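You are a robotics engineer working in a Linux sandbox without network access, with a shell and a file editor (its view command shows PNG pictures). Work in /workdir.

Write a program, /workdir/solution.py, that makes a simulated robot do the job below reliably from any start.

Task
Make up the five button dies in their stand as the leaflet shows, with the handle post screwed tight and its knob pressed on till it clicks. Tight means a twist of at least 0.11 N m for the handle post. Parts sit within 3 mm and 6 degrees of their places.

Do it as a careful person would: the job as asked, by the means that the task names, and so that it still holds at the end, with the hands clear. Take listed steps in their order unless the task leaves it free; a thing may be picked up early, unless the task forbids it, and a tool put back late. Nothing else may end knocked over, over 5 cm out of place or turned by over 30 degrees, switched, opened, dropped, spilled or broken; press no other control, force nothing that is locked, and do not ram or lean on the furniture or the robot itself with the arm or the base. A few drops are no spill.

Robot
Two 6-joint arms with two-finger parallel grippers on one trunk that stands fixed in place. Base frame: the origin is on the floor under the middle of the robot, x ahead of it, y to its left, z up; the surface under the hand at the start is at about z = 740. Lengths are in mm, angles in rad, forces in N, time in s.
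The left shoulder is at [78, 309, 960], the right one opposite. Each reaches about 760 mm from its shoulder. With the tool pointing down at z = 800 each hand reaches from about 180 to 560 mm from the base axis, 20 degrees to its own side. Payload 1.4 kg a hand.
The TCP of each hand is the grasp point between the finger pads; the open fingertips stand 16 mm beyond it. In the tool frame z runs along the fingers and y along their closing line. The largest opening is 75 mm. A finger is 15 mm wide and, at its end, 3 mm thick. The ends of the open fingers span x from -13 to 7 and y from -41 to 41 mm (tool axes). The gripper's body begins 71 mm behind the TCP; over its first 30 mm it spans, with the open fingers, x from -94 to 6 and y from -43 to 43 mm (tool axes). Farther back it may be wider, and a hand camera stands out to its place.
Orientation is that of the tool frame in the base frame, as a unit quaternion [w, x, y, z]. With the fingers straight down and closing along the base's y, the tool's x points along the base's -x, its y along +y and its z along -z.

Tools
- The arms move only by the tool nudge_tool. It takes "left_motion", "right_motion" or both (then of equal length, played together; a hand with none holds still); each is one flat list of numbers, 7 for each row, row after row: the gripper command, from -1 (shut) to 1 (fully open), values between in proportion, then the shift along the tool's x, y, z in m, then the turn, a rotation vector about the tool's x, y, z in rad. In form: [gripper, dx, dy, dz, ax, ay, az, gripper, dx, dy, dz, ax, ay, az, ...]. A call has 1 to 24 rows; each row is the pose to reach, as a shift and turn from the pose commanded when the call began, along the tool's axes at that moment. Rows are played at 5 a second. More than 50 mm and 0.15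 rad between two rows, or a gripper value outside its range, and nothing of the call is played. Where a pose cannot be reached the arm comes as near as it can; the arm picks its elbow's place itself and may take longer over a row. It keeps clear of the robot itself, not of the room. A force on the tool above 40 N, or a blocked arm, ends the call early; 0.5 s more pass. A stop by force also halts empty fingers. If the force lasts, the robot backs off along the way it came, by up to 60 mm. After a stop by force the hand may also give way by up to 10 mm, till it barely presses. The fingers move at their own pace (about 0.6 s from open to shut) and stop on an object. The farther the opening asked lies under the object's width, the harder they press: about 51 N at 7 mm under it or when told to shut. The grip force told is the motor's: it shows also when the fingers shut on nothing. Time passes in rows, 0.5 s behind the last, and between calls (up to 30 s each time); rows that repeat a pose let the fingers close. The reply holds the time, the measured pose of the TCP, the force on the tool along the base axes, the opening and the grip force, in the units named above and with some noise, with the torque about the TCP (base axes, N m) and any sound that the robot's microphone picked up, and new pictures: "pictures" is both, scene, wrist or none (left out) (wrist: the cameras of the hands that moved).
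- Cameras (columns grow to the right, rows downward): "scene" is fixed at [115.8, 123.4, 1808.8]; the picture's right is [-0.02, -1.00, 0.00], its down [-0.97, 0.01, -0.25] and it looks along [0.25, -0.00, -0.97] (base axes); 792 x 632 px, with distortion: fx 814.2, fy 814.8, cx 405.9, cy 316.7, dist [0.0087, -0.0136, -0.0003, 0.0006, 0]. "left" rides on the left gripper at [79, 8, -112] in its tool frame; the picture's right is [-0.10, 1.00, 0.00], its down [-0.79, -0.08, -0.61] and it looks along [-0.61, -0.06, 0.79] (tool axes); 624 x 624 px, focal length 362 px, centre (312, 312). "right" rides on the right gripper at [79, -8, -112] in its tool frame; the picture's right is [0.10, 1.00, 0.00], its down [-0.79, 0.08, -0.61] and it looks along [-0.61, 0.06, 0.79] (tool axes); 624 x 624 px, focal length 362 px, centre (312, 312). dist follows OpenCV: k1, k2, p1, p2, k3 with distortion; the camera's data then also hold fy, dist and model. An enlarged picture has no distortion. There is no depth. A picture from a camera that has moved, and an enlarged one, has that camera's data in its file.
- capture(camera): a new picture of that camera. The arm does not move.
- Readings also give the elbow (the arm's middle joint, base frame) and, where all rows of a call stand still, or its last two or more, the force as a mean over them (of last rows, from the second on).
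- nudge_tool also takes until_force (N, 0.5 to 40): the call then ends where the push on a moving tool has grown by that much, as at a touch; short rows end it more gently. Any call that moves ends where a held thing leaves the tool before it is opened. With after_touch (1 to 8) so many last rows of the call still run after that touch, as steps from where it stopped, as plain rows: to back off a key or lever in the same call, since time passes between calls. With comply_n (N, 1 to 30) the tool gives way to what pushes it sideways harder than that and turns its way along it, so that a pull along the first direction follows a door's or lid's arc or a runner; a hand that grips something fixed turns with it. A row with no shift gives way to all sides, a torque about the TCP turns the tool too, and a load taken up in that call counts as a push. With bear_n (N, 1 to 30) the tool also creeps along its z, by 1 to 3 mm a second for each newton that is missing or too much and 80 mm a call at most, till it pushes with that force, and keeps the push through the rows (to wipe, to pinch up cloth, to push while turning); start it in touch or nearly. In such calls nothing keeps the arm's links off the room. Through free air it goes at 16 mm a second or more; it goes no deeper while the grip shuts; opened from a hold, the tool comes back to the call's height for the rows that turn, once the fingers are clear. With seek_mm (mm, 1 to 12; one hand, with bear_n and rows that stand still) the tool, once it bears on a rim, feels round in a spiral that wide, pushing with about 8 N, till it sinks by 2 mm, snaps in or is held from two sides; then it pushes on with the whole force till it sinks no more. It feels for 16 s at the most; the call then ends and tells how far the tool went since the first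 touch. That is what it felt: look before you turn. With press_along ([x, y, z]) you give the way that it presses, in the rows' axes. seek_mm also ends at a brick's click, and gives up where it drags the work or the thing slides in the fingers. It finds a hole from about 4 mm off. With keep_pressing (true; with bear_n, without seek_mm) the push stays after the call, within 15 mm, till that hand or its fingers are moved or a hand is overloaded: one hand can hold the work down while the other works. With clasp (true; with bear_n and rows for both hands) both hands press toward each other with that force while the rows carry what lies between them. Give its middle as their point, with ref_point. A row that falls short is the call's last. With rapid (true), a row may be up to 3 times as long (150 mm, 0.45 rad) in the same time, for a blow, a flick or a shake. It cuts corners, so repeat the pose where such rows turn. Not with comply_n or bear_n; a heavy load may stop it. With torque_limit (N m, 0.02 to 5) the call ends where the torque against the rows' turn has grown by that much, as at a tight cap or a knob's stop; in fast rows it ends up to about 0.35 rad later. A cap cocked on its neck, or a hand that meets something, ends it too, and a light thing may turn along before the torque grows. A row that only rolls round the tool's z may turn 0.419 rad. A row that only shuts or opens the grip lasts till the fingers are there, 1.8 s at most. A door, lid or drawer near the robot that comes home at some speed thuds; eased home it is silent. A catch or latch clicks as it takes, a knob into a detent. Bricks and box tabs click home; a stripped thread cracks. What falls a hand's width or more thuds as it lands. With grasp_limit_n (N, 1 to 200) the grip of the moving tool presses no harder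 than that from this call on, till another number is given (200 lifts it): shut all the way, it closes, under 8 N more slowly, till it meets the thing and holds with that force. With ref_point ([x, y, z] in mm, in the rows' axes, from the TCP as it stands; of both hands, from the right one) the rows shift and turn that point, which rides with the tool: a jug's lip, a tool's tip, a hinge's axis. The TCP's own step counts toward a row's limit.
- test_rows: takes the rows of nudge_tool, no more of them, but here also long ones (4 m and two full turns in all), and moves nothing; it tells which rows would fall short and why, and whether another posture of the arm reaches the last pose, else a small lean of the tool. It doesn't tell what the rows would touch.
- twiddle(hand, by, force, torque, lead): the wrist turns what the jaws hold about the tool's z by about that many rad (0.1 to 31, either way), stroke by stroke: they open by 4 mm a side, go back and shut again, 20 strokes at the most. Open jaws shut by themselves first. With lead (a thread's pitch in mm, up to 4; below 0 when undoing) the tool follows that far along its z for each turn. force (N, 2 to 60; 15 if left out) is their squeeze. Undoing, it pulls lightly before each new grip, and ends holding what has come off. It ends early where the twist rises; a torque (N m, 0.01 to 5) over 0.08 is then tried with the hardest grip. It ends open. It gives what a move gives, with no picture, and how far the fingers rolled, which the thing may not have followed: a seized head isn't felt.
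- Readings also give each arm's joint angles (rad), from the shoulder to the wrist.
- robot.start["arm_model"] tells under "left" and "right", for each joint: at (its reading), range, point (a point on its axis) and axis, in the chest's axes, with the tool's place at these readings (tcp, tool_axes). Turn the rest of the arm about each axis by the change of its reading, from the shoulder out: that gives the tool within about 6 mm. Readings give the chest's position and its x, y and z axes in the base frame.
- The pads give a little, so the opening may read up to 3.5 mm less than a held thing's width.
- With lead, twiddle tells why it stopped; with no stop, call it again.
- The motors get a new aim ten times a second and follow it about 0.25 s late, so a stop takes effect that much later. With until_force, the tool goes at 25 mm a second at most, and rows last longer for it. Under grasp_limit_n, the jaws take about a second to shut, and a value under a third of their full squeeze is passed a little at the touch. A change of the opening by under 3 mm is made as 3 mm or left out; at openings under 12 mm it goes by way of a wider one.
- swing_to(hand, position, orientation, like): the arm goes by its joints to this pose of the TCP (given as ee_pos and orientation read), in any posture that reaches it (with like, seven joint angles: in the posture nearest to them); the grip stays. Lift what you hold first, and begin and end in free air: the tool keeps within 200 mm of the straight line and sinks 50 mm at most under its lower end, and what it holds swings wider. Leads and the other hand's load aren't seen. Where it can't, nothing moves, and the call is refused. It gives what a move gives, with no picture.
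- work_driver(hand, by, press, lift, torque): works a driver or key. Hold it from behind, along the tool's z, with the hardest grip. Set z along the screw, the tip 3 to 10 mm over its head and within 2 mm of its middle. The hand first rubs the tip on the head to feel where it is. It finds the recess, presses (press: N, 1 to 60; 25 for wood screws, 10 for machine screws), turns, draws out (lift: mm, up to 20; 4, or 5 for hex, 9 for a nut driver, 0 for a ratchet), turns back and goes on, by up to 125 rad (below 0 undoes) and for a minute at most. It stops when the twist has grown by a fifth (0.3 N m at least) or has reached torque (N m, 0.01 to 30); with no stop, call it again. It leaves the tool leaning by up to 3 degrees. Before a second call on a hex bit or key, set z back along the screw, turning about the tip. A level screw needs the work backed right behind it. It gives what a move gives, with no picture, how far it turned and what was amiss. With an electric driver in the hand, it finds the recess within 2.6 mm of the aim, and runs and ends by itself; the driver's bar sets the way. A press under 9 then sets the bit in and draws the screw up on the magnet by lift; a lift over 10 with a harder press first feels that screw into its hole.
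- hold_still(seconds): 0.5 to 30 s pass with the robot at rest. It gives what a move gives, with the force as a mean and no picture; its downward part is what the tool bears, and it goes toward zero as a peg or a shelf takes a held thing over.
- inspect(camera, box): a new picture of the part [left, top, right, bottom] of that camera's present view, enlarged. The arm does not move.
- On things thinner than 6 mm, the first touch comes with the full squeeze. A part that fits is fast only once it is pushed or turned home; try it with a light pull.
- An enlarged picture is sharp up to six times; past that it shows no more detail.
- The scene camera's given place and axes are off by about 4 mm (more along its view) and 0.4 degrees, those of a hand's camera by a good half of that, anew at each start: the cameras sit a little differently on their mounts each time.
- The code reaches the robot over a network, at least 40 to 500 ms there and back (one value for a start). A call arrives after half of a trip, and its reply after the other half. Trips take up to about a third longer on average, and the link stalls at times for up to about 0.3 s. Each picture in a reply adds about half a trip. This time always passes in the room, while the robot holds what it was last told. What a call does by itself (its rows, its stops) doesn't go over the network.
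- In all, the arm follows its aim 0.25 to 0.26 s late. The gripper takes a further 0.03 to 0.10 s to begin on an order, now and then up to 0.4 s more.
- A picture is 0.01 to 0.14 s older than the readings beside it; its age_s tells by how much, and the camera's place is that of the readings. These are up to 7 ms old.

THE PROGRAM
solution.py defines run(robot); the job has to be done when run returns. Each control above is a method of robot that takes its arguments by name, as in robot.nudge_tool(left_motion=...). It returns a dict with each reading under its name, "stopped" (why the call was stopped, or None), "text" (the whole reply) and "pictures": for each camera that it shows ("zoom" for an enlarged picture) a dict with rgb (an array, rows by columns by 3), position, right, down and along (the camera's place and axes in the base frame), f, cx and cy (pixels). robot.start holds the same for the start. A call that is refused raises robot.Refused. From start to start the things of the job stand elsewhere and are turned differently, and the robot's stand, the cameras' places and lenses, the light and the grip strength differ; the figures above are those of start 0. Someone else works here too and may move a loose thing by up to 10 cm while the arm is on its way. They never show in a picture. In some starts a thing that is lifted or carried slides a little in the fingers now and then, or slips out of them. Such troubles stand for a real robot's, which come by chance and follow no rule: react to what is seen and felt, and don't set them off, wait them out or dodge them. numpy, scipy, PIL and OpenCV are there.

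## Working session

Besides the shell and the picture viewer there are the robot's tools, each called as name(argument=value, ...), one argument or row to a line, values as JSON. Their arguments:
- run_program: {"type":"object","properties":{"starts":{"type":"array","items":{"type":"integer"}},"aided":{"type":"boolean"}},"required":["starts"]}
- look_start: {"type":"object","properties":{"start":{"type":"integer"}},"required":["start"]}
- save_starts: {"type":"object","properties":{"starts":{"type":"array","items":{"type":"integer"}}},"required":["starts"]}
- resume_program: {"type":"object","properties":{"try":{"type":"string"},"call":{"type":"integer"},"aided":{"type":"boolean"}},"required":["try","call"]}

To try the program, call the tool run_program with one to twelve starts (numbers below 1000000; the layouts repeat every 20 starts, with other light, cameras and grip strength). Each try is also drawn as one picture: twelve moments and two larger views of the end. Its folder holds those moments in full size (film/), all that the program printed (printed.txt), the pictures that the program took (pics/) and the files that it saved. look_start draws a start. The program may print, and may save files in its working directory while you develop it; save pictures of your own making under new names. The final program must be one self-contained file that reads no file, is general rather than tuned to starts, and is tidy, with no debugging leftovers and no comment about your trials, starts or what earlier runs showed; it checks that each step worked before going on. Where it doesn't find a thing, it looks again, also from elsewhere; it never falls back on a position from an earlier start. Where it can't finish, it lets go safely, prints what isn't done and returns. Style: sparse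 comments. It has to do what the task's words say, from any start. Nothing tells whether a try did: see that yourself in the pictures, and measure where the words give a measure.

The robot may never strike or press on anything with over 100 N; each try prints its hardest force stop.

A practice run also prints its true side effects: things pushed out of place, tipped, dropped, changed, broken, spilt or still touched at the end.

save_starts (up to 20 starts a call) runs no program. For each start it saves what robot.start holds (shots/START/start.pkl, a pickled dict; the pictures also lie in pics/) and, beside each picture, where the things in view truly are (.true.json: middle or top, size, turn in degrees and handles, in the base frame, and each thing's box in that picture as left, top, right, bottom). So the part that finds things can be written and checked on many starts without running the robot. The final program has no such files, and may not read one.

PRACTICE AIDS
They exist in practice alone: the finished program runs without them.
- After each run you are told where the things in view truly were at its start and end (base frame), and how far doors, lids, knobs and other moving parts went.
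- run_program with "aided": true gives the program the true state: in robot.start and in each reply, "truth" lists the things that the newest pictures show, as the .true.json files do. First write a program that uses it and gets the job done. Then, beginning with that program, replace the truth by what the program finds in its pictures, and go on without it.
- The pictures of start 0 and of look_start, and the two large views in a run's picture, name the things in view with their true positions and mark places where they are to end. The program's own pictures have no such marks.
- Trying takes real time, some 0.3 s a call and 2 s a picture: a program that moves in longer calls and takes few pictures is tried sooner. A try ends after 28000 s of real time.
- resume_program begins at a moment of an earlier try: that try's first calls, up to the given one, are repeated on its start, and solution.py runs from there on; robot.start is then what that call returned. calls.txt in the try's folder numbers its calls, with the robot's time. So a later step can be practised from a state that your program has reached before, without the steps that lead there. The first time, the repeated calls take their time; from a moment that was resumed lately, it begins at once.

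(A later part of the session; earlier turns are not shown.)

```bash
cd /workdir && cat src/e_arm.py src/f_plan.py
```

```text
def tool_axes(yaw, pitch):
    """Fingers down, leaning by `pitch` toward the heading `yaw`."""
    return rot(yaw * UP) @ rot([0, -pitch, 0]) @ np.diag([-1.0, 1, -1])


def heading(R):
    return np.arctan2(-R[..., 0, 1], R[..., 1, 1])


def finger_points(gap, points=FINGER):
    return [(points + (0, gap / 2, 0)) * (1, side, 1) for side in (1, -1)]


class Arm(Body):
    """One arm. Its pose is the hand's true one: the reading plus an error that depends on the joints."""
    JOINTS = [0, 1, 3, 4, 5, 6]
    DRIFT = sigmas(1.3, 1.3, 0.35, 0.35)
    PLAY = np.array([3.0, 1.5, 1.5, 1.5, 3.0, 3.0]) * 1e-3
    LAG = np.array([0, 0, -2.5])

    def __init__(self, robot, belief, side):
        self.robot, self.belief, self.side, self.parent = robot, belief, side, None
        start, model = robot.start, robot.start["arm_model"][side]
        chest = Pose(start["chest position"], np.transpose(start["chest axes"]))
        self.at, self.limits, points, axes = (np.array(model[k])[self.JOINTS] for k in ("at", "range", "point", "axis"))
        self.points, self.axes = chest(points), unit(axes @ chest.R.T)
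        self.rest = chest @ Pose(model["tcp"], Rotation.from_matrix(np.transpose(model["tool_axes"])).as_matrix())
        self.block = belief.grow(54)
        belief.fade(self.block, 0, np.r_[np.full(6, 0.025), sigmas(4, 5, 1.3, 1.3),
                                         np.tile(sigmas(3, 3, 0.7, 0.7), 6), self.DRIFT])
        self.q, self.held, self.opening, self.sounds = self.at, None, 75.0, []
        self.take(start)
        self.command, self.in_step = self.reading, True
        self.tone = np.array([-0.15, -0.16, 5.05])
        self.camera = Body(belief)
        self.camera.put(self.reading.inv() @ Picture(start["pictures"][side]).pose, np.zeros(6), self)
        self.fingers = Thing(belief, "fingers", [Wire(path) for path in finger_points(self.gap)], 50)
        self.fingers.put(Pose(), sigmas(2, 2.3, 0.2, 0.2), self)
        self.fingers.behind_fingers = False

    def take(self, reply):
        """Takes in the readings; the farther the joints went, the less is known of their error."""
        w, x, y, z = reply[self.side + "_orientation"]
        self.reading = Pose(reply[self.side + "_ee_pos"], Rotation.from_quat([x, y, z, w]).as_matrix())
        self.gap, self.stopped = reply[self.side + "_finger_gap"], reply["stopped"]
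        self.force, self.torque = np.array(reply[self.side + "_wrist_force"]), np.array(reply[self.side + "_torque"])
        q = np.array(reply[self.side + "_joint angles"])[self.JOINTS]
        change, self.q = np.abs(q - self.q), q
        self.basis = self.error_basis(q[None])[0]
        keep, drift = np.exp(-norm(change) / 0.7), self.block[-6:]
        self.belief.fade(drift, keep, self.DRIFT * np.sqrt(1.02 - keep ** 2))
        play = self.basis[:, :6] * np.minimum(self.PLAY, change / 2)
        self.belief.P[np.ix_(drift, drift)] += play @ play.T
        return reply

    def chain(self, q):
        """Tool positions, tool axes, Jacobians and joint origins for rows of joint angles."""
        R, t, origins, axes = np.eye(3)[None], np.zeros((len(q), 3)), [], []
        for angle, point, axis in zip((q - self.at).T, self.points, self.axes):
            origins.append(R @ point + t)
            R = R @ Rotation.from_rotvec(np.outer(angle, axis)).as_matrix()
            axes.append(R @ axis)
            t = origins[-1] - R @ point
        p = R @ self.rest.p + t
        return p, R @ self.rest.R, np.stack([np.c_[np.cross(a, p - o), a] for a, o in zip(axes, origins)], -1), origins

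    def error_basis(self, q):
        same = np.tile(np.eye(6), (len(q), 1, 1))
        linear = [same * d[:, None, None] for d in (q - self.at).T]
        return np.concatenate([self.chain(q)[2], same] + linear + [same], 2)

    def pose(self):
        return self.reading.moved(self.basis @ self.belief.x[self.block])

    def motion(self, point):
        M = np.zeros((6, len(self.belief.x)))
        M[:, self.block] = carry(point - self.pose().p) @ self.basis
        return M

    def tool(self):
        return self.fingers.pose()

    def azimuth(self, p):
        return np.arctan2(p[..., 1] - self.points[0, 1], p[..., 0] - self.points[0, 0])

    def radius(self, p):
        return norm(p[..., :2] - self.points[0, :2])

    def solve(self, goals):
        """Joint angles for true tool poses, and how much room (rad) they leave; below 0 is out of reach."""
        hands = [goal @ self.fingers.local().inv() for goal in goals]
        p, R = np.array([h.p for h in hands]), np.array([h.R for h in hands])
        q = np.tile([0, 0.5, 1.7, 0.9, np.pi / 2, 0], (len(p), 1))
        q[:, 0] = self.azimuth(p) * self.axes[0, 2]
        q[:, 5] = wrap(heading(R) - self.azimuth(p)) * np.sign(self.axes[5, 2])
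        for _ in range(14):
            at, axes, J, origins = self.chain(q)
            error = self.error_basis(q) @ self.belief.x[self.block]
            turn = Rotation.from_rotvec(-error[:, 3:]) * Rotation.from_matrix(R @ axes.transpose(0, 2, 1))
            miss = np.c_[p - error[:, :3] - at, 200 * turn.as_rotvec()]
            J[:, 3:] *= 200
            step = (J.transpose(0, 2, 1) @ np.linalg.solve(J @ J.transpose(0, 2, 1) + 30 * np.eye(6), miss[..., None]))[..., 0]
            q += step / np.maximum(1, np.abs(step).max(1) / 0.4)[:, None]
        upper, fore = unit(origins[2] - origins[1]), unit(origins[3] - origins[2])
        bend = np.arcsin(np.clip((np.cross(upper, fore) * unit(J[:, 3:, 2])).sum(1), -1, 1))
        bend = np.where((upper * fore).sum(1) > 0, np.abs(bend), 1.5)
        room = np.minimum(np.minimum(q - self.limits[:, 0], self.limits[:, 1] - q).min(1), (bend - 0.35) / 2)
        return q, np.where(norm(miss) < 1, room, -1)

    def reading_for(self, goal, q=None):
        """What the arm would read with the tool truly at `goal`, near the joint angles q."""
        basis = self.basis if q is None else self.error_basis(q[None])[0]
        return (goal @ self.fingers.local().inv()).moved(-basis @ self.belief.x[self.block])

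    def nudge(self, commands, **options):
        grip, back = float(np.clip(self.opening / 37.5 - 1, -1, 1)), self.command.inv()
        rows = [[grip, *step.p / 1000, *rotvec(step.R)] for step in (back @ pose for pose in commands)]
        reply = self.take(self.robot.nudge_tool(**{self.side + "_motion": np.ravel(rows).tolist()}, **options))
        short = re.search(r"out of reach.*?row (\d+)", reply["text"])
        self.command = commands[int(short[1]) - 1 if short else -1]
        self.sounds += str(reply.get("heard") or "").replace(",", " ").split()
        if self.stopped or options.keys() & {"bear_n", "comply_n"}:
            self.command, self.in_step = self.reading, False
        elif short and int(short[1]) < len(commands) and norm(self.command.minus(commands[-1])) > 0:
            self.stopped = "out of reach"
        return reply

    def play(self, commands, **options):
        """Runs through commanded poses, one to a row; False if the robot stopped short."""
        for i in range(0, len(commands), 24):
            self.nudge(commands[i:i + 24], **options)
            if self.stopped:
                return False
        return True

    def line(self, start, end, step, turn=0.12):
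        d = end.minus(start)
        count = int(max(norm(d[:3]) / step, norm(d[3:]) / turn)) + 1
        return [start.moved(d * (i + 1) / count) for i in range(count)]

    def ease(self, *goals, step=1.5, **options):
        """Goes on slowly through true poses, keeping the lag that the joints have taken up."""
        lag = self.command.minus(self.reading)
        targets = [self.command] + [self.reading_for(goal).moved(lag) for goal in goals]
        step = max(step, sum(norm(a.p - b.p) for a, b in zip(targets, targets[1:])) / (24 - len(goals)))
        return self.play(sum((self.line(a, b, step, 0.03) for a, b in zip(targets, targets[1:])), []), **options)

    def shift(self, d, step=8.0, **options):
        return self.play(self.line(self.command, self.command.moved(np.asarray(d, float)), step), **options)

    def grip(self, opening):
        self.opening = opening
        self.play([self.command] * 3)

    def slant(self, point):
        """The way from which places are approached, so that the shoulder's play is always taken up alike."""
        return UP + polar(0.25, self.azimuth(point) + np.pi / 2)

    def picture(self, data=None):
        picture = Picture(data or self.nudge([self.command], pictures="wrist")["pictures"][self.side])
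        self.tone = picture.balance(self.tone)
        picture.pose = self.camera.pose()
        tool = self.tool()
        for finger in finger_points(self.gap, np.r_[FINGER, FINGER_ROOT]):
            cv2.fillConvexPoly(picture.blocked, cv2.convexHull(np.int32(picture.project(tool(finger)))), 1)
        body = grid([9, -90], [-75, 75], [-58, -125])
        cv2.fillConvexPoly(picture.blocked, cv2.convexHull(np.int32(picture.project(tool(body)))), 2)
        picture.blocked = cv2.dilate(picture.blocked, np.ones((7, 7), np.uint8))
        picture.mask_platform()
        return picture

    def mask(self, picture):
        """Marks what this arm hides in the fixed camera's picture."""
        joints = np.concatenate(self.chain(self.q[None])[3])
        for a, b in zip(joints, joints[1:]):
            ends = [tuple(int(x) for x in picture.project(point)) for point in (a, b)]
            cv2.line(picture.blocked, *ends, 2, int(100 * picture.scale(b)))
        hand = np.r_[self.tool()(self.cloud(self.gap)[0]), joints[-1:]]
        cv2.fillConvexPoly(picture.blocked, cv2.convexHull(np.int32(picture.project(hand))), 2)

    def cloud(self, gap):
        """Points on the hand in the tool frame, and the least room that each needs."""
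        outline = np.r_[FINGER_ROOT[1:2], FINGER, FINGER_ROOT[2:]]
        fingers = [Wire(path).lines(None, 8)[0] for path in finger_points(gap, outline)]
        backs = [Wire(path).lines(None, 10)[0] for path in finger_points(gap, np.array([(-15, 5, 4), (-70, 25, -62)]))]
        half = max(45, gap / 2 + 25)
        body = grid(np.linspace(-94, 9, 8), np.linspace(-half, half, 8), [-65])
        camera = self.camera.local()(grid([-20, 0, 20], [-20, 0, 20], [-30, 6]))
        upper = [grid([-94, 9], [-45, 0, 45], [-100]), ring(85, -165, 10) - (44, 0, 0)]
        points = np.concatenate(fingers + backs + [body, camera] + upper)
        return points, np.clip((14 - points[:, 2]) / 12, 0, 4)


class Planner:
    """Chooses how the hand stands at each place and how it gets there."""
    YAWS = np.arange(0, 360, 15) * DEG
    PITCHES = np.array([-20, -10, 0, 10, 20, 30]) * DEG
    FINGERTIP = np.array([0.5, 0, 16])

    def __init__(self, world):
        self.world = world

    def clearance(self, points, ignore=()):
        """Distance of each point from the robot's platform, the table and all that stands on it."""
        flat = points.reshape(-1, 3)
        room = np.minimum(flat[:, 2] - TABLE - 2, outside(flat[:, 0] - PLATFORM[0], flat[:, 2] - PLATFORM[2] - 25))
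        for thing in self.world.things:
            if thing.placed and thing not in ignore:
                near = norm(flat - thing.pose()(thing.middle)) < 1.4 * thing.radius + 30
                room[near] = np.minimum(room[near], thing.distance(flat[near]))
        return room.reshape(points.shape[:-1])

    def grasp(self, part, pitch):
        """The tool's pose in the part's frame."""
        return Pose(part.hold * UP, tool_axes(0, pitch)) @ Pose(-self.FINGERTIP)

    def costs(self, arm, part, place, grasp, yaws=YAWS, rise=60):
        """How good each heading is for holding the part at this place; infinite where it won't do."""
        tools = [place @ Pose(R=rot(yaw * UP)) @ grasp for yaw in yaws]
        q, room = arm.solve(tools + [tool.raised(rise) for tool in tools])
        room = room.reshape(2, -1).min(0)
        costs = np.where(room > 0.04, 0.25 / np.maximum(room, 0.04) + 0.4 * q[:len(yaws), 5] ** 2, np.inf)
        cloud, need = arm.cloud(min(part.width + 12, 75))
        for i in np.flatnonzero(np.isfinite(costs)):
            eye = tools[i](arm.camera.local().p)
            rim = place(part.depth * UP) + unit((eye - place.p) * (1, 1, 0)) * (part.shape.radius + 6)
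            points = np.r_[tools[i](cloud), rim + np.outer(np.linspace(0.05, 0.8, 12), eye - rim)]
            free = self.clearance(points, [part])
            spare, hidden = free[:len(cloud)] - need, free[len(cloud):].min() < 0
            costs[i] += 6 * np.exp(-spare[cloud[:, 2] < 8].min() / 4) + 3 * max(0.5 - spare.min(), 0) + hidden
            if spare.min() < -2:
                costs[i] = np.inf
        return costs

    def stroke(self, arm, part, place, grasp):
        """The headings between which the hand can turn the part clockwise in one go."""
        yaws = arm.azimuth(place.p) + span(1.8, 0.15)
        free = self.costs(arm, part, place, grasp, yaws, 8) < 6
        longest = max(np.split(np.arange(len(yaws)), np.flatnonzero(np.diff(free)) + 1), key=lambda run: free[run].sum())
        return yaws[longest[-1] if free.any() else 0], yaws[longest[0]]

    def pitch_costs(self, arm, part, place, turning=False):
        if arm.radius(place.p) > 640:
            return np.full(len(self.PITCHES), np.inf)
        grasps = [self.grasp(part, pitch) for pitch in self.PITCHES]
        best = np.array([self.costs(arm, part, place, grasp).min() for grasp in grasps])
        if turning:
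            turns = np.array([np.subtract(*self.stroke(arm, part, place, grasp)) for grasp in grasps])
            return best + np.abs(self.PITCHES) / 0.1 + np.where(turns > 0.5, 12 / np.maximum(turns, 0.5) - 3.3, np.inf)
        return best + ((self.PITCHES - 0.12) / 0.3) ** 2

    def viewpoint(self, arm, point, distance, turn):
        """A pose from which the hand's camera sees the point, or None."""
        options = grid(span(1.6, 0.4), span(0.6, 0.15), [0, 30, 60])
        options = options[np.argsort(np.abs(options - (turn, 0, 0)) @ (1, 2, 0.01))]
        goals = [Pose(point, tool_axes(arm.azimuth(point) + yaw, pitch)) @ Pose(-(distance + more) * UP)
                 for yaw, pitch, more in options]
        cloud = arm.cloud(75)[0]
        for goal, room in zip(goals, arm.solve([goal.raised(15) for goal in goals])[1]):
            sight = np.linspace(goal(arm.camera.local().p), point - (min(point[0] - 175, 50), 0, 0), 12)
            if room > 0.12 and self.clearance(goal(cloud)).min() > 20 and outside(*(sight - PLATFORM).T[::2]).min() > 0:
                return goal

    def free_spots(self, part):
        """Level places between and in the trays where the part can stand with room for the fingers."""
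        world = self.world
        corners = [t.pose()(t.shapes[0].path) for t in world.trays if t.placed] + [world.stand.pose()(ring(130, 0))]
        hull = cv2.convexHull(np.float32(np.concatenate(corners)[:, :2]))
        spots = grid(np.arange(*world.AREA[0], 15), np.arange(*world.AREA[1], 15), [0])
        spots = spots[[cv2.pointPolygonTest(hull, tuple(p), True) > 35 for p in spots[:, :2]]]
        spots[:, 2] = world.floor(spots)
        room = np.min([t.distance(spots + 5 * UP) + (8 if t in world.trays else 0)
                       for t in world.things if t.placed and t is not part], 0) - part.shape.radius
        return spots[room > 17], room[room > 17]

    def route(self, arms, part, seat):
        """The arm and pitch that take the part next, and the spot to set it down on if not its seat."""
        picks = [self.pitch_costs(arm, part, part.pose()) for arm in arms]
        seats = [self.pitch_costs(arm, part, seat, part.kind == "post") for arm in arms]
        options = [((pick + put).min(), arm, (pick + put).argmin(), None) for arm, pick, put in zip(arms, picks, seats)]
        if min(option[0] for option in options) > 5:
            spots, room = self.free_spots(part)
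            giver, taker = np.argmin([c.min() for c in picks]), np.argmin([c.min() for c in seats])
            worth = (np.abs(arms[giver].radius(spots) - 330) ** 2 + np.abs(arms[taker].radius(spots) - 330) ** 2) / 1e4
            worth += np.maximum(30 - room, 0) / 8 + np.maximum(270 - spots[:, 0], 0) / 25
            for _ in range(5 if len(spots) else 0):
                spot = Pose(spots[worth.argmin()])
                worth[norm(spots - spot.p) < 40] += 100
                first = picks[giver] + self.pitch_costs(arms[giver], part, spot)
                second = self.pitch_costs(arms[taker], part, spot) + seats[taker]
                options.append((0.3 * first.min() + second.min() + 2.5, arms[giver], first.argmin(), spot))
        cost, arm, pitch, spot = min(options, key=lambda option: option[0])
        note("route", part.name, arm.side, round(cost, 1), self.PITCHES[pitch] / DEG, spot and spot.p, np.array([o[0] for o in options]))  # dbg
        if not np.isfinite(cost):
            raise Unfinished(f"no hand can bring the {part.name} to its place")
        return arm, self.PITCHES[pitch], spot

    def path(self, arm, goal, last=14.0):
        """Commands that rise, cross no higher than needed and come down to `last` mm short of the goal."""
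        start, near = arm.tool(), goal.moved(last * arm.slant(goal.p))
        (q,), (room,) = arm.solve([near])
        if room < 0:
            raise Mishap("a pose is out of reach")
        count = int(max(norm(near.p - start.p) / 16, np.abs(q - arm.q).max() / 0.07)) + 2
        t = np.linspace(0, 1, count)[:, None]
        joints = arm.q + t * (q - arm.q)
        errors = arm.error_basis(joints) @ arm.belief.x[arm.block]
        tools = [Pose(p, R).moved(e) @ arm.fingers.local() for p, R, e in zip(*arm.chain(joints)[:2], errors)]
        ends = (1 - t) * start.minus(tools[0]) + t * near.minus(tools[-1])
        tools = [tool.moved(d) for tool, d in zip(tools, ends)]
        cloud = arm.cloud(max(arm.gap, arm.opening))[0]
        if arm.held:
            body = [ring(arm.held.shape.radius, z, 10) for z in (0, arm.held.shape.height / 2)]
            cloud = np.r_[cloud, (start.inv() @ arm.held.pose())(np.concatenate(body))]
        heights, ignore = np.array([tool.p[2] for tool in tools]), [t for t in self.world.parts if t.parent is arm]
        points = np.array([tool(cloud) for tool in tools])
        crossing = norm((near.p - start.p)[:2]) > 25
        lifts = np.maximum(TABLE + 58 - points[..., 2].min(1), 0) * crossing
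        margin = 14 if crossing or abs(q[5] - arm.q[5]) > 0.2 else 1
        todo = np.arange(count)
        while len(todo) and lifts.max() < 220:
            todo = todo[self.clearance(points[todo] + lifts[todo, None, None] * UP, ignore).min(1) < margin]
            lifts[todo] += 7
        need = np.pad(heights + lifts, 2, "edge")
        need = np.max([need[i:i + count] for i in range(5)], 0)
        need = np.minimum(np.maximum.accumulate(need), np.maximum.accumulate(need[::-1])[::-1])
        way = [arm.reading_for(tool.raised(z - tool.p[2]), at) for tool, z, at in zip(tools, need, joints)]
        way[0] = way[0].raised(4 * crossing)
        rows = arm.line(arm.command, way[0], 12) + way[:1]
        for pose in way[1:] + way[-1:]:
            rows += arm.line(rows[-1], pose, 30)
        rows += arm.line(rows[-1], arm.reading_for(near, q).moved(arm.LAG), 12)
        return rows, arm.reading_for(goal, q).moved(arm.LAG)
```

```bash
cd /workdir && cat src/c_things.py src/d_world.py
```

```text
def sigmas(across, up, tilt, turn):
    return np.array([across, across, up, tilt * DEG, tilt * DEG, turn * DEG])


class Belief:
    """Mean and covariance of all the corrections to poses."""

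    def __init__(self):
        self.x, self.P = np.zeros(0), np.zeros((0, 0))

    def grow(self, count):
        self.x = np.r_[self.x, np.zeros(count)]
        self.P = block_diag(self.P, np.zeros((count, count)))
        return np.arange(len(self.x) - count, len(self.x))

    def fade(self, block, keep, spread):
        """Keeps a share of what is known about these entries and adds new doubt."""
        self.x[block] *= keep
        self.P[block] *= keep
        self.P[:, block] *= keep
        self.P[block, block] += np.square(spread)


class Body:
    """A frame whose pose in its parent is uncertain by a twist that the belief holds."""

    def __init__(self, belief):
        self.belief, self.block = belief, belief.grow(6)
        self.parent, self.base = None, Pose()

    def local(self):
        return self.base.moved(self.belief.x[self.block])

    def pose(self):
        return self.parent.pose() @ self.local() if self.parent else self.local()

    def motion(self, point):
        """How the belief's entries move this body, as a twist about the point."""
        M = self.parent.motion(point) if self.parent else np.zeros((6, len(self.belief.x)))
        R = self.parent.pose().R if self.parent else np.eye(3)
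        M[:, self.block] += carry(point - self.pose().p) @ block_diag(R, R)
        return M

    def put(self, pose, spread, parent=None):
        self.parent, self.base = parent, pose
        self.belief.fade(self.block, 0, spread)

    def loosen(self, spread):
        self.belief.fade(self.block, 1, spread)

    def attach(self, parent):
        """Hands the body to another parent; its pose and the doubt about it stay."""
        pose, frame = self.pose(), parent.pose() if parent else Pose()
        M = self.motion(pose.p) - (parent.motion(pose.p) if parent else 0)
        T = np.eye(len(self.belief.x))
        T[self.block] = block_diag(frame.R.T, frame.R.T) @ M
        self.belief.P = T @ self.belief.P @ T.T
        self.belief.x[self.block] = 0
        self.parent, self.base = parent, frame.inv() @ pose


class Thing(Body):
    """Something in the room. Swatches are points of known colour; slack is the model's own error."""
    behind_fingers = True

    def __init__(self, belief, name, shapes, radius, swatches=(), turns=(0,), slack=0.05):
        super().__init__(belief)
        self.name, self.shapes, self.radius = name, shapes, radius
        self.swatches, self.turns, self.slack = swatches, np.array(turns), slack
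        self.middle = np.zeros(3)
        self.placed = self.known = False

    def put(self, pose, spread, parent=None):
        super().put(pose, spread, parent)
        self.placed = self.known = True

    def distance(self, points):
        local = self.pose().inv()(points)
        return np.min([shape.distance(local) for shape in self.shapes], 0)


class Part(Thing):
    """Goes to `seat` in the stand, the last `depth` mm guided; the fingertips hold it `hold` above its foot."""

    def __init__(self, belief, kind, colour, shape, swatch, seat, depth, hold):
        around = ("ground", ring(shape.radius + 9, 0, 12), 0.35)
        super().__init__(belief, f"{colour} {kind}".strip(), [shape], max(shape.radius, shape.height / 2),
                         [swatch + (0.55,), around])
        self.kind, self.colour, self.shape = kind, colour, shape
        self.seat, self.depth, self.hold = seat, depth, hold
        self.width = 2 * shape.radius
        self.middle = shape.height / 2 * UP


def make_parts(belief):
    """The parts in the leaflet's order."""
    shaft = np.concatenate([ring(6, z, 4) for z in (40, 60, 85)])
    parts = [Part(belief, "post", "", POST, ("beech", shaft), 24 * UP, 14, 32)]
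    parts += [Part(belief, "anvil", c, anvil(r), ("pale", ring(0.6 * r, 28)), SOCKETS[c] + 26 * UP, 12, 18)
              for c, r in DIES.items()]
    parts += [Part(belief, "sleeve", c, sleeve(r), ("brass", ring(r + 2.4, 30)), SOCKETS[c] + 38 * UP, 16, 11)
              for c, r in DIES.items()]
    parts += [Part(belief, "plunger", c, plunger(r), (c, ring(0.8 * r, 35)), SOCKETS[c] + 54 * UP, 14, 19)
              for c, r in DIES.items()]
    return parts + [Part(belief, "knob", "", KNOB, ("walnut", ring(12, 24)), 112 * UP, 12, 7)]


def make_stand(belief):
    bands = [(c, SOCKETS[c] + ring(r + 6.8, 24, 10), 0.0) for c, r in DIES.items()]
    swatches = [("walnut", np.r_[ring(88, 24, 16), ring(25, 24, 4)], 0.3)] + bands
    return Thing(belief, "stand", [DISC, STUD] + [socket(c) for c in DIES], 97, swatches, np.arange(0, 360, 6) * DEG)


def make_tray(belief):
    tray = Tray()
    edge = tray.lines(1000 * UP, 45)[0]
    swatches = [("pale", ring(112, 4, 16), 0.35), ("pale", edge * (0.92, 0.9, 0.4), 0.35),
                ("table", edge * (1.1, 1.12, 0), 0.2)]
    return Thing(belief, "tray", [tray], 195, swatches, span(45, 3) * DEG, slack=0.4)


def make_leaflet(belief):
    board = Leaflet()
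    sides = np.linspace(-200, 200, 9)
    face = np.array([board.point(up, side) for up in (60, 140, 220) for side in sides[2:-2]])
    margin = np.array([board.point(10, side) for side in sides] +
                      [board.point(up, side) for up in (60, 120, 180, 240) for side in (-202, 202)])
    swatches = [("pale", face, 0.2), ("pale", margin, 0.4), ("table", grid([-14], sides, [0]), 0.3),
                ("table", grid([20, 50, 80], [-300, -260, 260, 300], [0]), 0.2)]
    leaflet = Thing(belief, "leaflet", [board], 260, swatches, span(45, 2) * DEG, slack=4.0)
    leaflet.middle = board.point(board.LENGTH / 2, 0)
    return leaflet


class View:
    """The part of a thing's outline that a picture would show."""

    def __init__(self, picture, thing, pose, others=(), spacing=5.0, whole=False):
        self.picture, self.thing, self.pose, eye = picture, thing, pose, picture.pose.p
        self.middle = pose(thing.middle)
        self.scale = picture.scale(self.middle)
        own_eye = pose.inv()(eye)
        lines = [shape.lines(own_eye, spacing / self.scale) for shape in thing.shapes]
        points, tangents = (np.concatenate(column) for column in zip(*lines))
        shown = ~np.any([shape.hides(points, own_eye, -0.35) for shape in thing.shapes], 0)
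        points, tangents = pose(points[shown]), tangents[shown] @ pose.R.T
        uv = picture.project(points)
        shown = picture.free(uv, 0 if thing.behind_fingers else 1) | whole
        sight = self.middle - eye
        for other, other_pose in others:
            aside = other_pose(other.middle) - eye
            aside -= sight * np.clip(aside @ sight / (sight @ sight), 0, 1)
            if other is not thing and shown.any() and norm(aside) < 1.4 * (thing.radius + other.radius):
                back = other_pose.inv()
                for shape in other.shapes:
                    shown &= ~shape.hides(back(points), back(eye), -0.35 if other.behind_fingers else 0.8)
        self.share = shown.sum() / max(len(shown), 1)
        self.points, self.uv = points[shown], uv[shown]
        along = unit(picture.project(self.points + 0.1 * tangents[shown]) - self.uv)
        self.normals = np.c_[along[:, 1], -along[:, 0]]
        self.slope = picture.slope(self.points, self.normals, pose.p)
        self.usable = len(self.uv) >= 10

    def edges(self, reach):
        """Offsets to the picture's edges and their quality; a tray is told from the table by hue."""
        wide = 2 if reach > 2 and self.thing.radius > 60 else 1
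        return self.picture.edges(self.uv, self.normals, reach * wide, self.thing.name == "tray")

    def match(self):
        """The share of the outline that lies on edges."""
        if not self.usable:
            return 0.0
        offset, quality = self.edges(1.5)
        return float(np.mean(quality * np.exp(-(offset / 1.7) ** 2)))


class World:
    """All things, where they are believed to be, and how pictures correct that."""
    AREA = (110, 720), (-620, 820)
    SEEN, FOUND = 0.3, 0.42

    def __init__(self):
        self.belief = Belief()
        self.stand, self.leaflet = make_stand(self.belief), make_leaflet(self.belief)
        self.trays = [make_tray(self.belief) for _ in range(2)]
        self.parts = make_parts(self.belief)
        self.furniture = [self.stand, self.leaflet] + self.trays
        self.things = self.furniture + self.parts

    def floor(self, points):
        height = np.full(len(points), TABLE)
        for tray in self.trays:
            if tray.placed:
                height[tray.shapes[0].beyond(tray.pose().inv()(points)) < 0] += Tray.FLOOR
        return height

    def poses(self):
        return [(t, t.pose()) for t in self.things if t.known and (t.parent is not self.stand or self.stand.known)]

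    def views(self, picture, camera, things):
        picture.pose, poses = camera.pose(), self.poses()
        views = []
        for thing in things:
            pose = thing.pose()
            uv = picture.project(pose(thing.middle))
            margin = 1.5 * thing.radius * picture.scale(pose(thing.middle))
            if thing.radius > 60 or (-margin < uv[0] < picture.w + margin and -margin < uv[1] < picture.h + margin):
                view = View(picture, thing, pose, poses)
                if view.usable:
                    view.motion = thing.motion(pose.p) - camera.motion(pose.p)
                    views.append(view)
        return views

    def solve(self, picture, prior, views, offsets, weights, tolerance=None):
        """One Kalman step from the prior; each view may be off as a whole by its own small error."""
        belief, errors = self.belief, []
        for view in views:
            sight = view.middle - picture.pose.p
            depth = sight * 0.3 / (view.thing.radius * view.scale)
            shift = 0.25 / view.scale + view.thing.slack
            errors.append(block_diag(shift ** 2 * np.eye(3) + np.outer(depth, depth),
                                     (shift / view.thing.radius) ** 2 * np.eye(3)))
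        M = np.concatenate([view.motion for view in views])
        PM = belief.P @ M.T
        S, expected = M @ PM + block_diag(*errors), M @ (prior - belief.x)
        twists = np.zeros((len(views), 6))
        for _ in range(4 if tolerance else 1):
            blocks, pulls = [], []
            for view, offset, weight, twist in zip(views, offsets, weights, twists):
                if tolerance:
                    weight = weight / (1 + ((offset - view.slope @ twist) / tolerance) ** 2)
                blocks.append(view.slope.T @ (view.slope * weight[:, None]))
                pulls.append(view.slope.T @ (weight * offset))
            H = block_diag(*blocks)
            gain = np.linalg.inv(np.eye(len(S)) + H @ S)
            step = gain @ (np.concatenate(pulls) - H @ expected)
            twists = (expected + S @ step).reshape(-1, 6)
        belief.x = prior + PM @ step
        P = belief.P - PM @ gain @ H @ PM.T
        return (P + P.T) / 2

    @staticmethod
    def doubt(view, P):
        """Pixels by which the outline may be off."""
        return np.sqrt(((view.slope @ (view.motion @ P @ view.motion.T)) * view.slope).sum(1).max())

    @staticmethod
    def slide(picture, views, reach, spread, turn=0.0, zoom=0.0):
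        """Slides, turns and scales outlines as one; returns the offsets of the best fit and its score."""
        uv, normals = (np.concatenate([getattr(v, name) for v in views]) @ (1, 1j) for name in ("uv", "normals"))
        centre, few = uv.mean(), slice(None, None, len(uv) // 200 + 1)
        step = spread / (1.5 * np.abs(uv - centre).mean())
        shifts = grid(*[span(reach, max(1.0, spread / 2 - 0.5))] * 2)
        best = (-1.0, uv)
        for a, s in grid(span(turn, step), span(zoom, step)):
            factor = np.exp(s + 1j * a)
            moved = centre + (uv - centre) * factor
            points, directions = (np.c_[z.real, z.imag][few] for z in (moved, normals * factor))
            scores = picture.evidence(points + shifts[:, None], directions[None], spread).mean(1)
            scores *= 1 - 0.12 * (norm(shifts) / reach) ** 2
            if scores.max() > best[0]:
                best = scores.max(), moved + shifts[scores.argmax()] @ (1, 1j)
        offsets = ((best[1] - uv) * normals.conj()).real
        return np.split(offsets, np.cumsum([len(v.uv) for v in views])[:-1]), best[0]

    def align(self, picture, camera, things, together=True):
        """Fits camera and things to the picture; returns their views."""
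        prior, P = self.belief.x.copy(), self.belief.P
        views = self.views(picture, camera, things)
        for _ in range(2 if together else 0):
            fixed = [v for v in views if v.thing.behind_fingers]
            doubt = np.median([self.doubt(v, P) for v in fixed]) if fixed else 0
            if doubt > 2:
                spread, along = 7 if doubt > 12 else 5 if doubt > 5 else 3, picture.pose.R[:, 2]
                C = np.mean([v.motion @ P @ v.motion.T for v in fixed], 0)
                zoom = np.sqrt(along @ C[:3, :3] @ along) * np.mean([v.scale for v in fixed]) / picture.f
                turn = np.sqrt(along @ camera.motion(picture.pose.p)[3:] @ P @ camera.motion(picture.pose.p)[3:].T @ along)
                offsets, _ = self.slide(picture, fixed, min(3.5 * doubt + 4, 90), spread, 2.2 * turn, 2 * zoom)
                P = self.solve(picture, prior, fixed, offsets, [np.full(len(o), 0.1 / spread ** 2) for o in offsets])
                views = self.views(picture, camera, things)
        if views:
            slid = [self.slide(picture, [v], min(3 * self.doubt(v, P) + 4, 30), 3) for v in views]
            weights = [np.full(len(o), 0.03 * np.clip((score - 0.2) / 0.2, 0, 1)) for (o,), score in slid]
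            self.solve(picture, prior, views, [o for (o,), _ in slid], weights, 4.0)
            views = self.views(picture, camera, things)
        for reach in (5, 4, 3, 2, 2):
            if views:
                found = [view.edges(reach) for view in views]
                weights = [2 * quality * np.clip((quality.mean() - 0.25) / 0.15, 0, 1) for _, quality in found]
                P = self.solve(picture, prior, views, [offset for offset, _ in found], weights, reach / 2.5)
                views = self.views(picture, camera, things)
        self.belief.P = P if views else self.belief.P
        return views

    def settle(self, picture, thing, pose, others):
        """Slides and turns a thing on the table until its outline fits; returns the last view."""
        others = others + [(t, pose @ t.local()) for t in self.parts if t.parent is thing]
        for reach in (6, 4, 3, 2, 2):
            view = View(picture, thing, pose, others, 4.0)
            if not view.usable:
                break
            offset, quality = view.edges(reach)
            A, weight = view.slope[:, [0, 1, 5]], quality / (1 + (2 * offset / reach) ** 2)
            x, y, turn = np.linalg.solve(A.T @ (A * weight[:, None]) + np.diag([0.3, 0.3, 100]), A.T @ (weight * offset))
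            pose = pose.moved([x, y, 0, 0, 0, turn])
        return view

    def candidates(self, picture, thing, others):
        """Views of the likeliest places for a thing that stands on the table or in a tray."""
        big = thing.radius > 60
        step = thing.radius / 25 if big else 2.5
        places = grid(np.arange(*self.AREA[0], step), np.arange(*self.AREA[1], step), [TABLE])
        places = places[picture.free(picture.project(places + (0 if big else thing.middle)), 2 if big else 0)]
        if not big:
            places[:, 2] = self.floor(places)
        for other, pose in others:
            if big or other not in self.trays:
                places = places[other.distance(places + 10 * UP) > (-5 if big else thing.shape.radius - 5)]
            if other is self.leaflet:
                places = places[~other.shapes[0].hides(pose.inv()(places), pose.inv()(picture.pose.p), 20)]
        turns, tints = np.zeros(len(places)), np.zeros(len(places))

        def pixels(points):
            c, s = np.cos(turns)[:, None], np.sin(turns)[:, None]
            x, y, z = points.T
            return picture.project(places[:, None] + np.stack([c * x - s * y, s * x + c * y, z + 0 * c], -1))

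        for k, (colour, points, least) in enumerate(thing.swatches):
            uv = pixels(points)
            shown = picture.free(uv)
            tint = (picture.colour(uv, colour) * shown).sum(1) / np.maximum(shown.sum(1), 0.6 * len(points))
            keep = tint >= least
            places, turns, tints = places[keep], turns[keep], (tints + tint / len(thing.swatches))[keep]
            if k == 0:
                places, tints = np.repeat(places, len(thing.turns), 0), np.repeat(tints, len(thing.turns))
                turns = np.tile(thing.turns, keep.sum())
        best = np.argsort(-tints)[:4000 if big else None]
        places, turns, tints = places[best], turns[best], tints[best]
        scores = np.zeros(len(places))
        tiles = np.unique(np.c_[places[:, :2] // (300 if big else 50), turns], axis=0, return_inverse=True)[1].ravel()
        for tile in np.unique(tiles):
            members = np.flatnonzero(tiles == tile)
            centre = places[members].mean(0)
            view = View(picture, thing, Pose(centre, rot(turns[members[0]] * UP)), (), 14.0 if big else 6.0, True)
            if view.usable:
                uv = picture.project(view.points + (places[members] - centre)[:, None])
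                spread = int(np.clip(1.5 * step * view.scale, 3, 9)) | 1
                shown = picture.free(uv)
                evidence = picture.evidence(uv, view.normals[None], spread) * shown
                scores[members] = evidence.sum(1) / np.maximum(shown.sum(1), 0.75 * len(view.uv))
        scores *= tints
        views = []
        while len(views) < 6 and len(scores) and scores.max() > 0.1:
            i = scores.argmax()
            view = self.settle(picture, thing, Pose(places[i], rot(turns[i] * UP)), others)
            view.score = view.match() * min(1, 0.15 + view.share) * min(1, 0.3 + tints[i])
            views.append(view)
            scores[norm(places - places[i]) < 0.6 * thing.radius] = 0
        return views

    def search(self, picture, wanted):
        """Finds wanted things in a picture whose pose is known; returns those that it found."""
        found = []
        for thing in (t for t in self.furniture if t in wanted):
            others = [(t, pose) for t, pose in self.poses() if t is not thing]
            views = [v for v in self.candidates(picture, thing, others) if v.score > self.FOUND
                     and all(norm(v.middle - pose(t.middle)) > 200 for t, pose in others if t in self.furniture)]
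            if views:
                thing.put(max(views, key=lambda v: v.score).pose, sigmas(15, 0.1, 0.05, 5))
                found.append(thing)
        others = self.poses()
        views = [v for part in self.parts if part in wanted for v in self.candidates(picture, part, others)]
        self.last = views  # dbg
        for view in sorted(views, key=lambda v: -v.score):
            part = view.thing
            taken = any(t.distance(view.middle[None])[0] < part.shape.radius - 5 for t in found if t in self.parts)
            if view.score > self.FOUND + 0.1 * (part.kind not in ("anvil", "knob")) and part not in found and not taken:
                rivals = [self.settle(picture, t, view.pose, others).match() for t in self.parts
                          if t.kind == part.kind != "plunger" and t is not part]
                if 1.12 * view.match() > max(rivals, default=0):
                    part.put(view.pose, sigmas(15, 0.15, 0.2, 0))
                    found.append(part)
        return found
```

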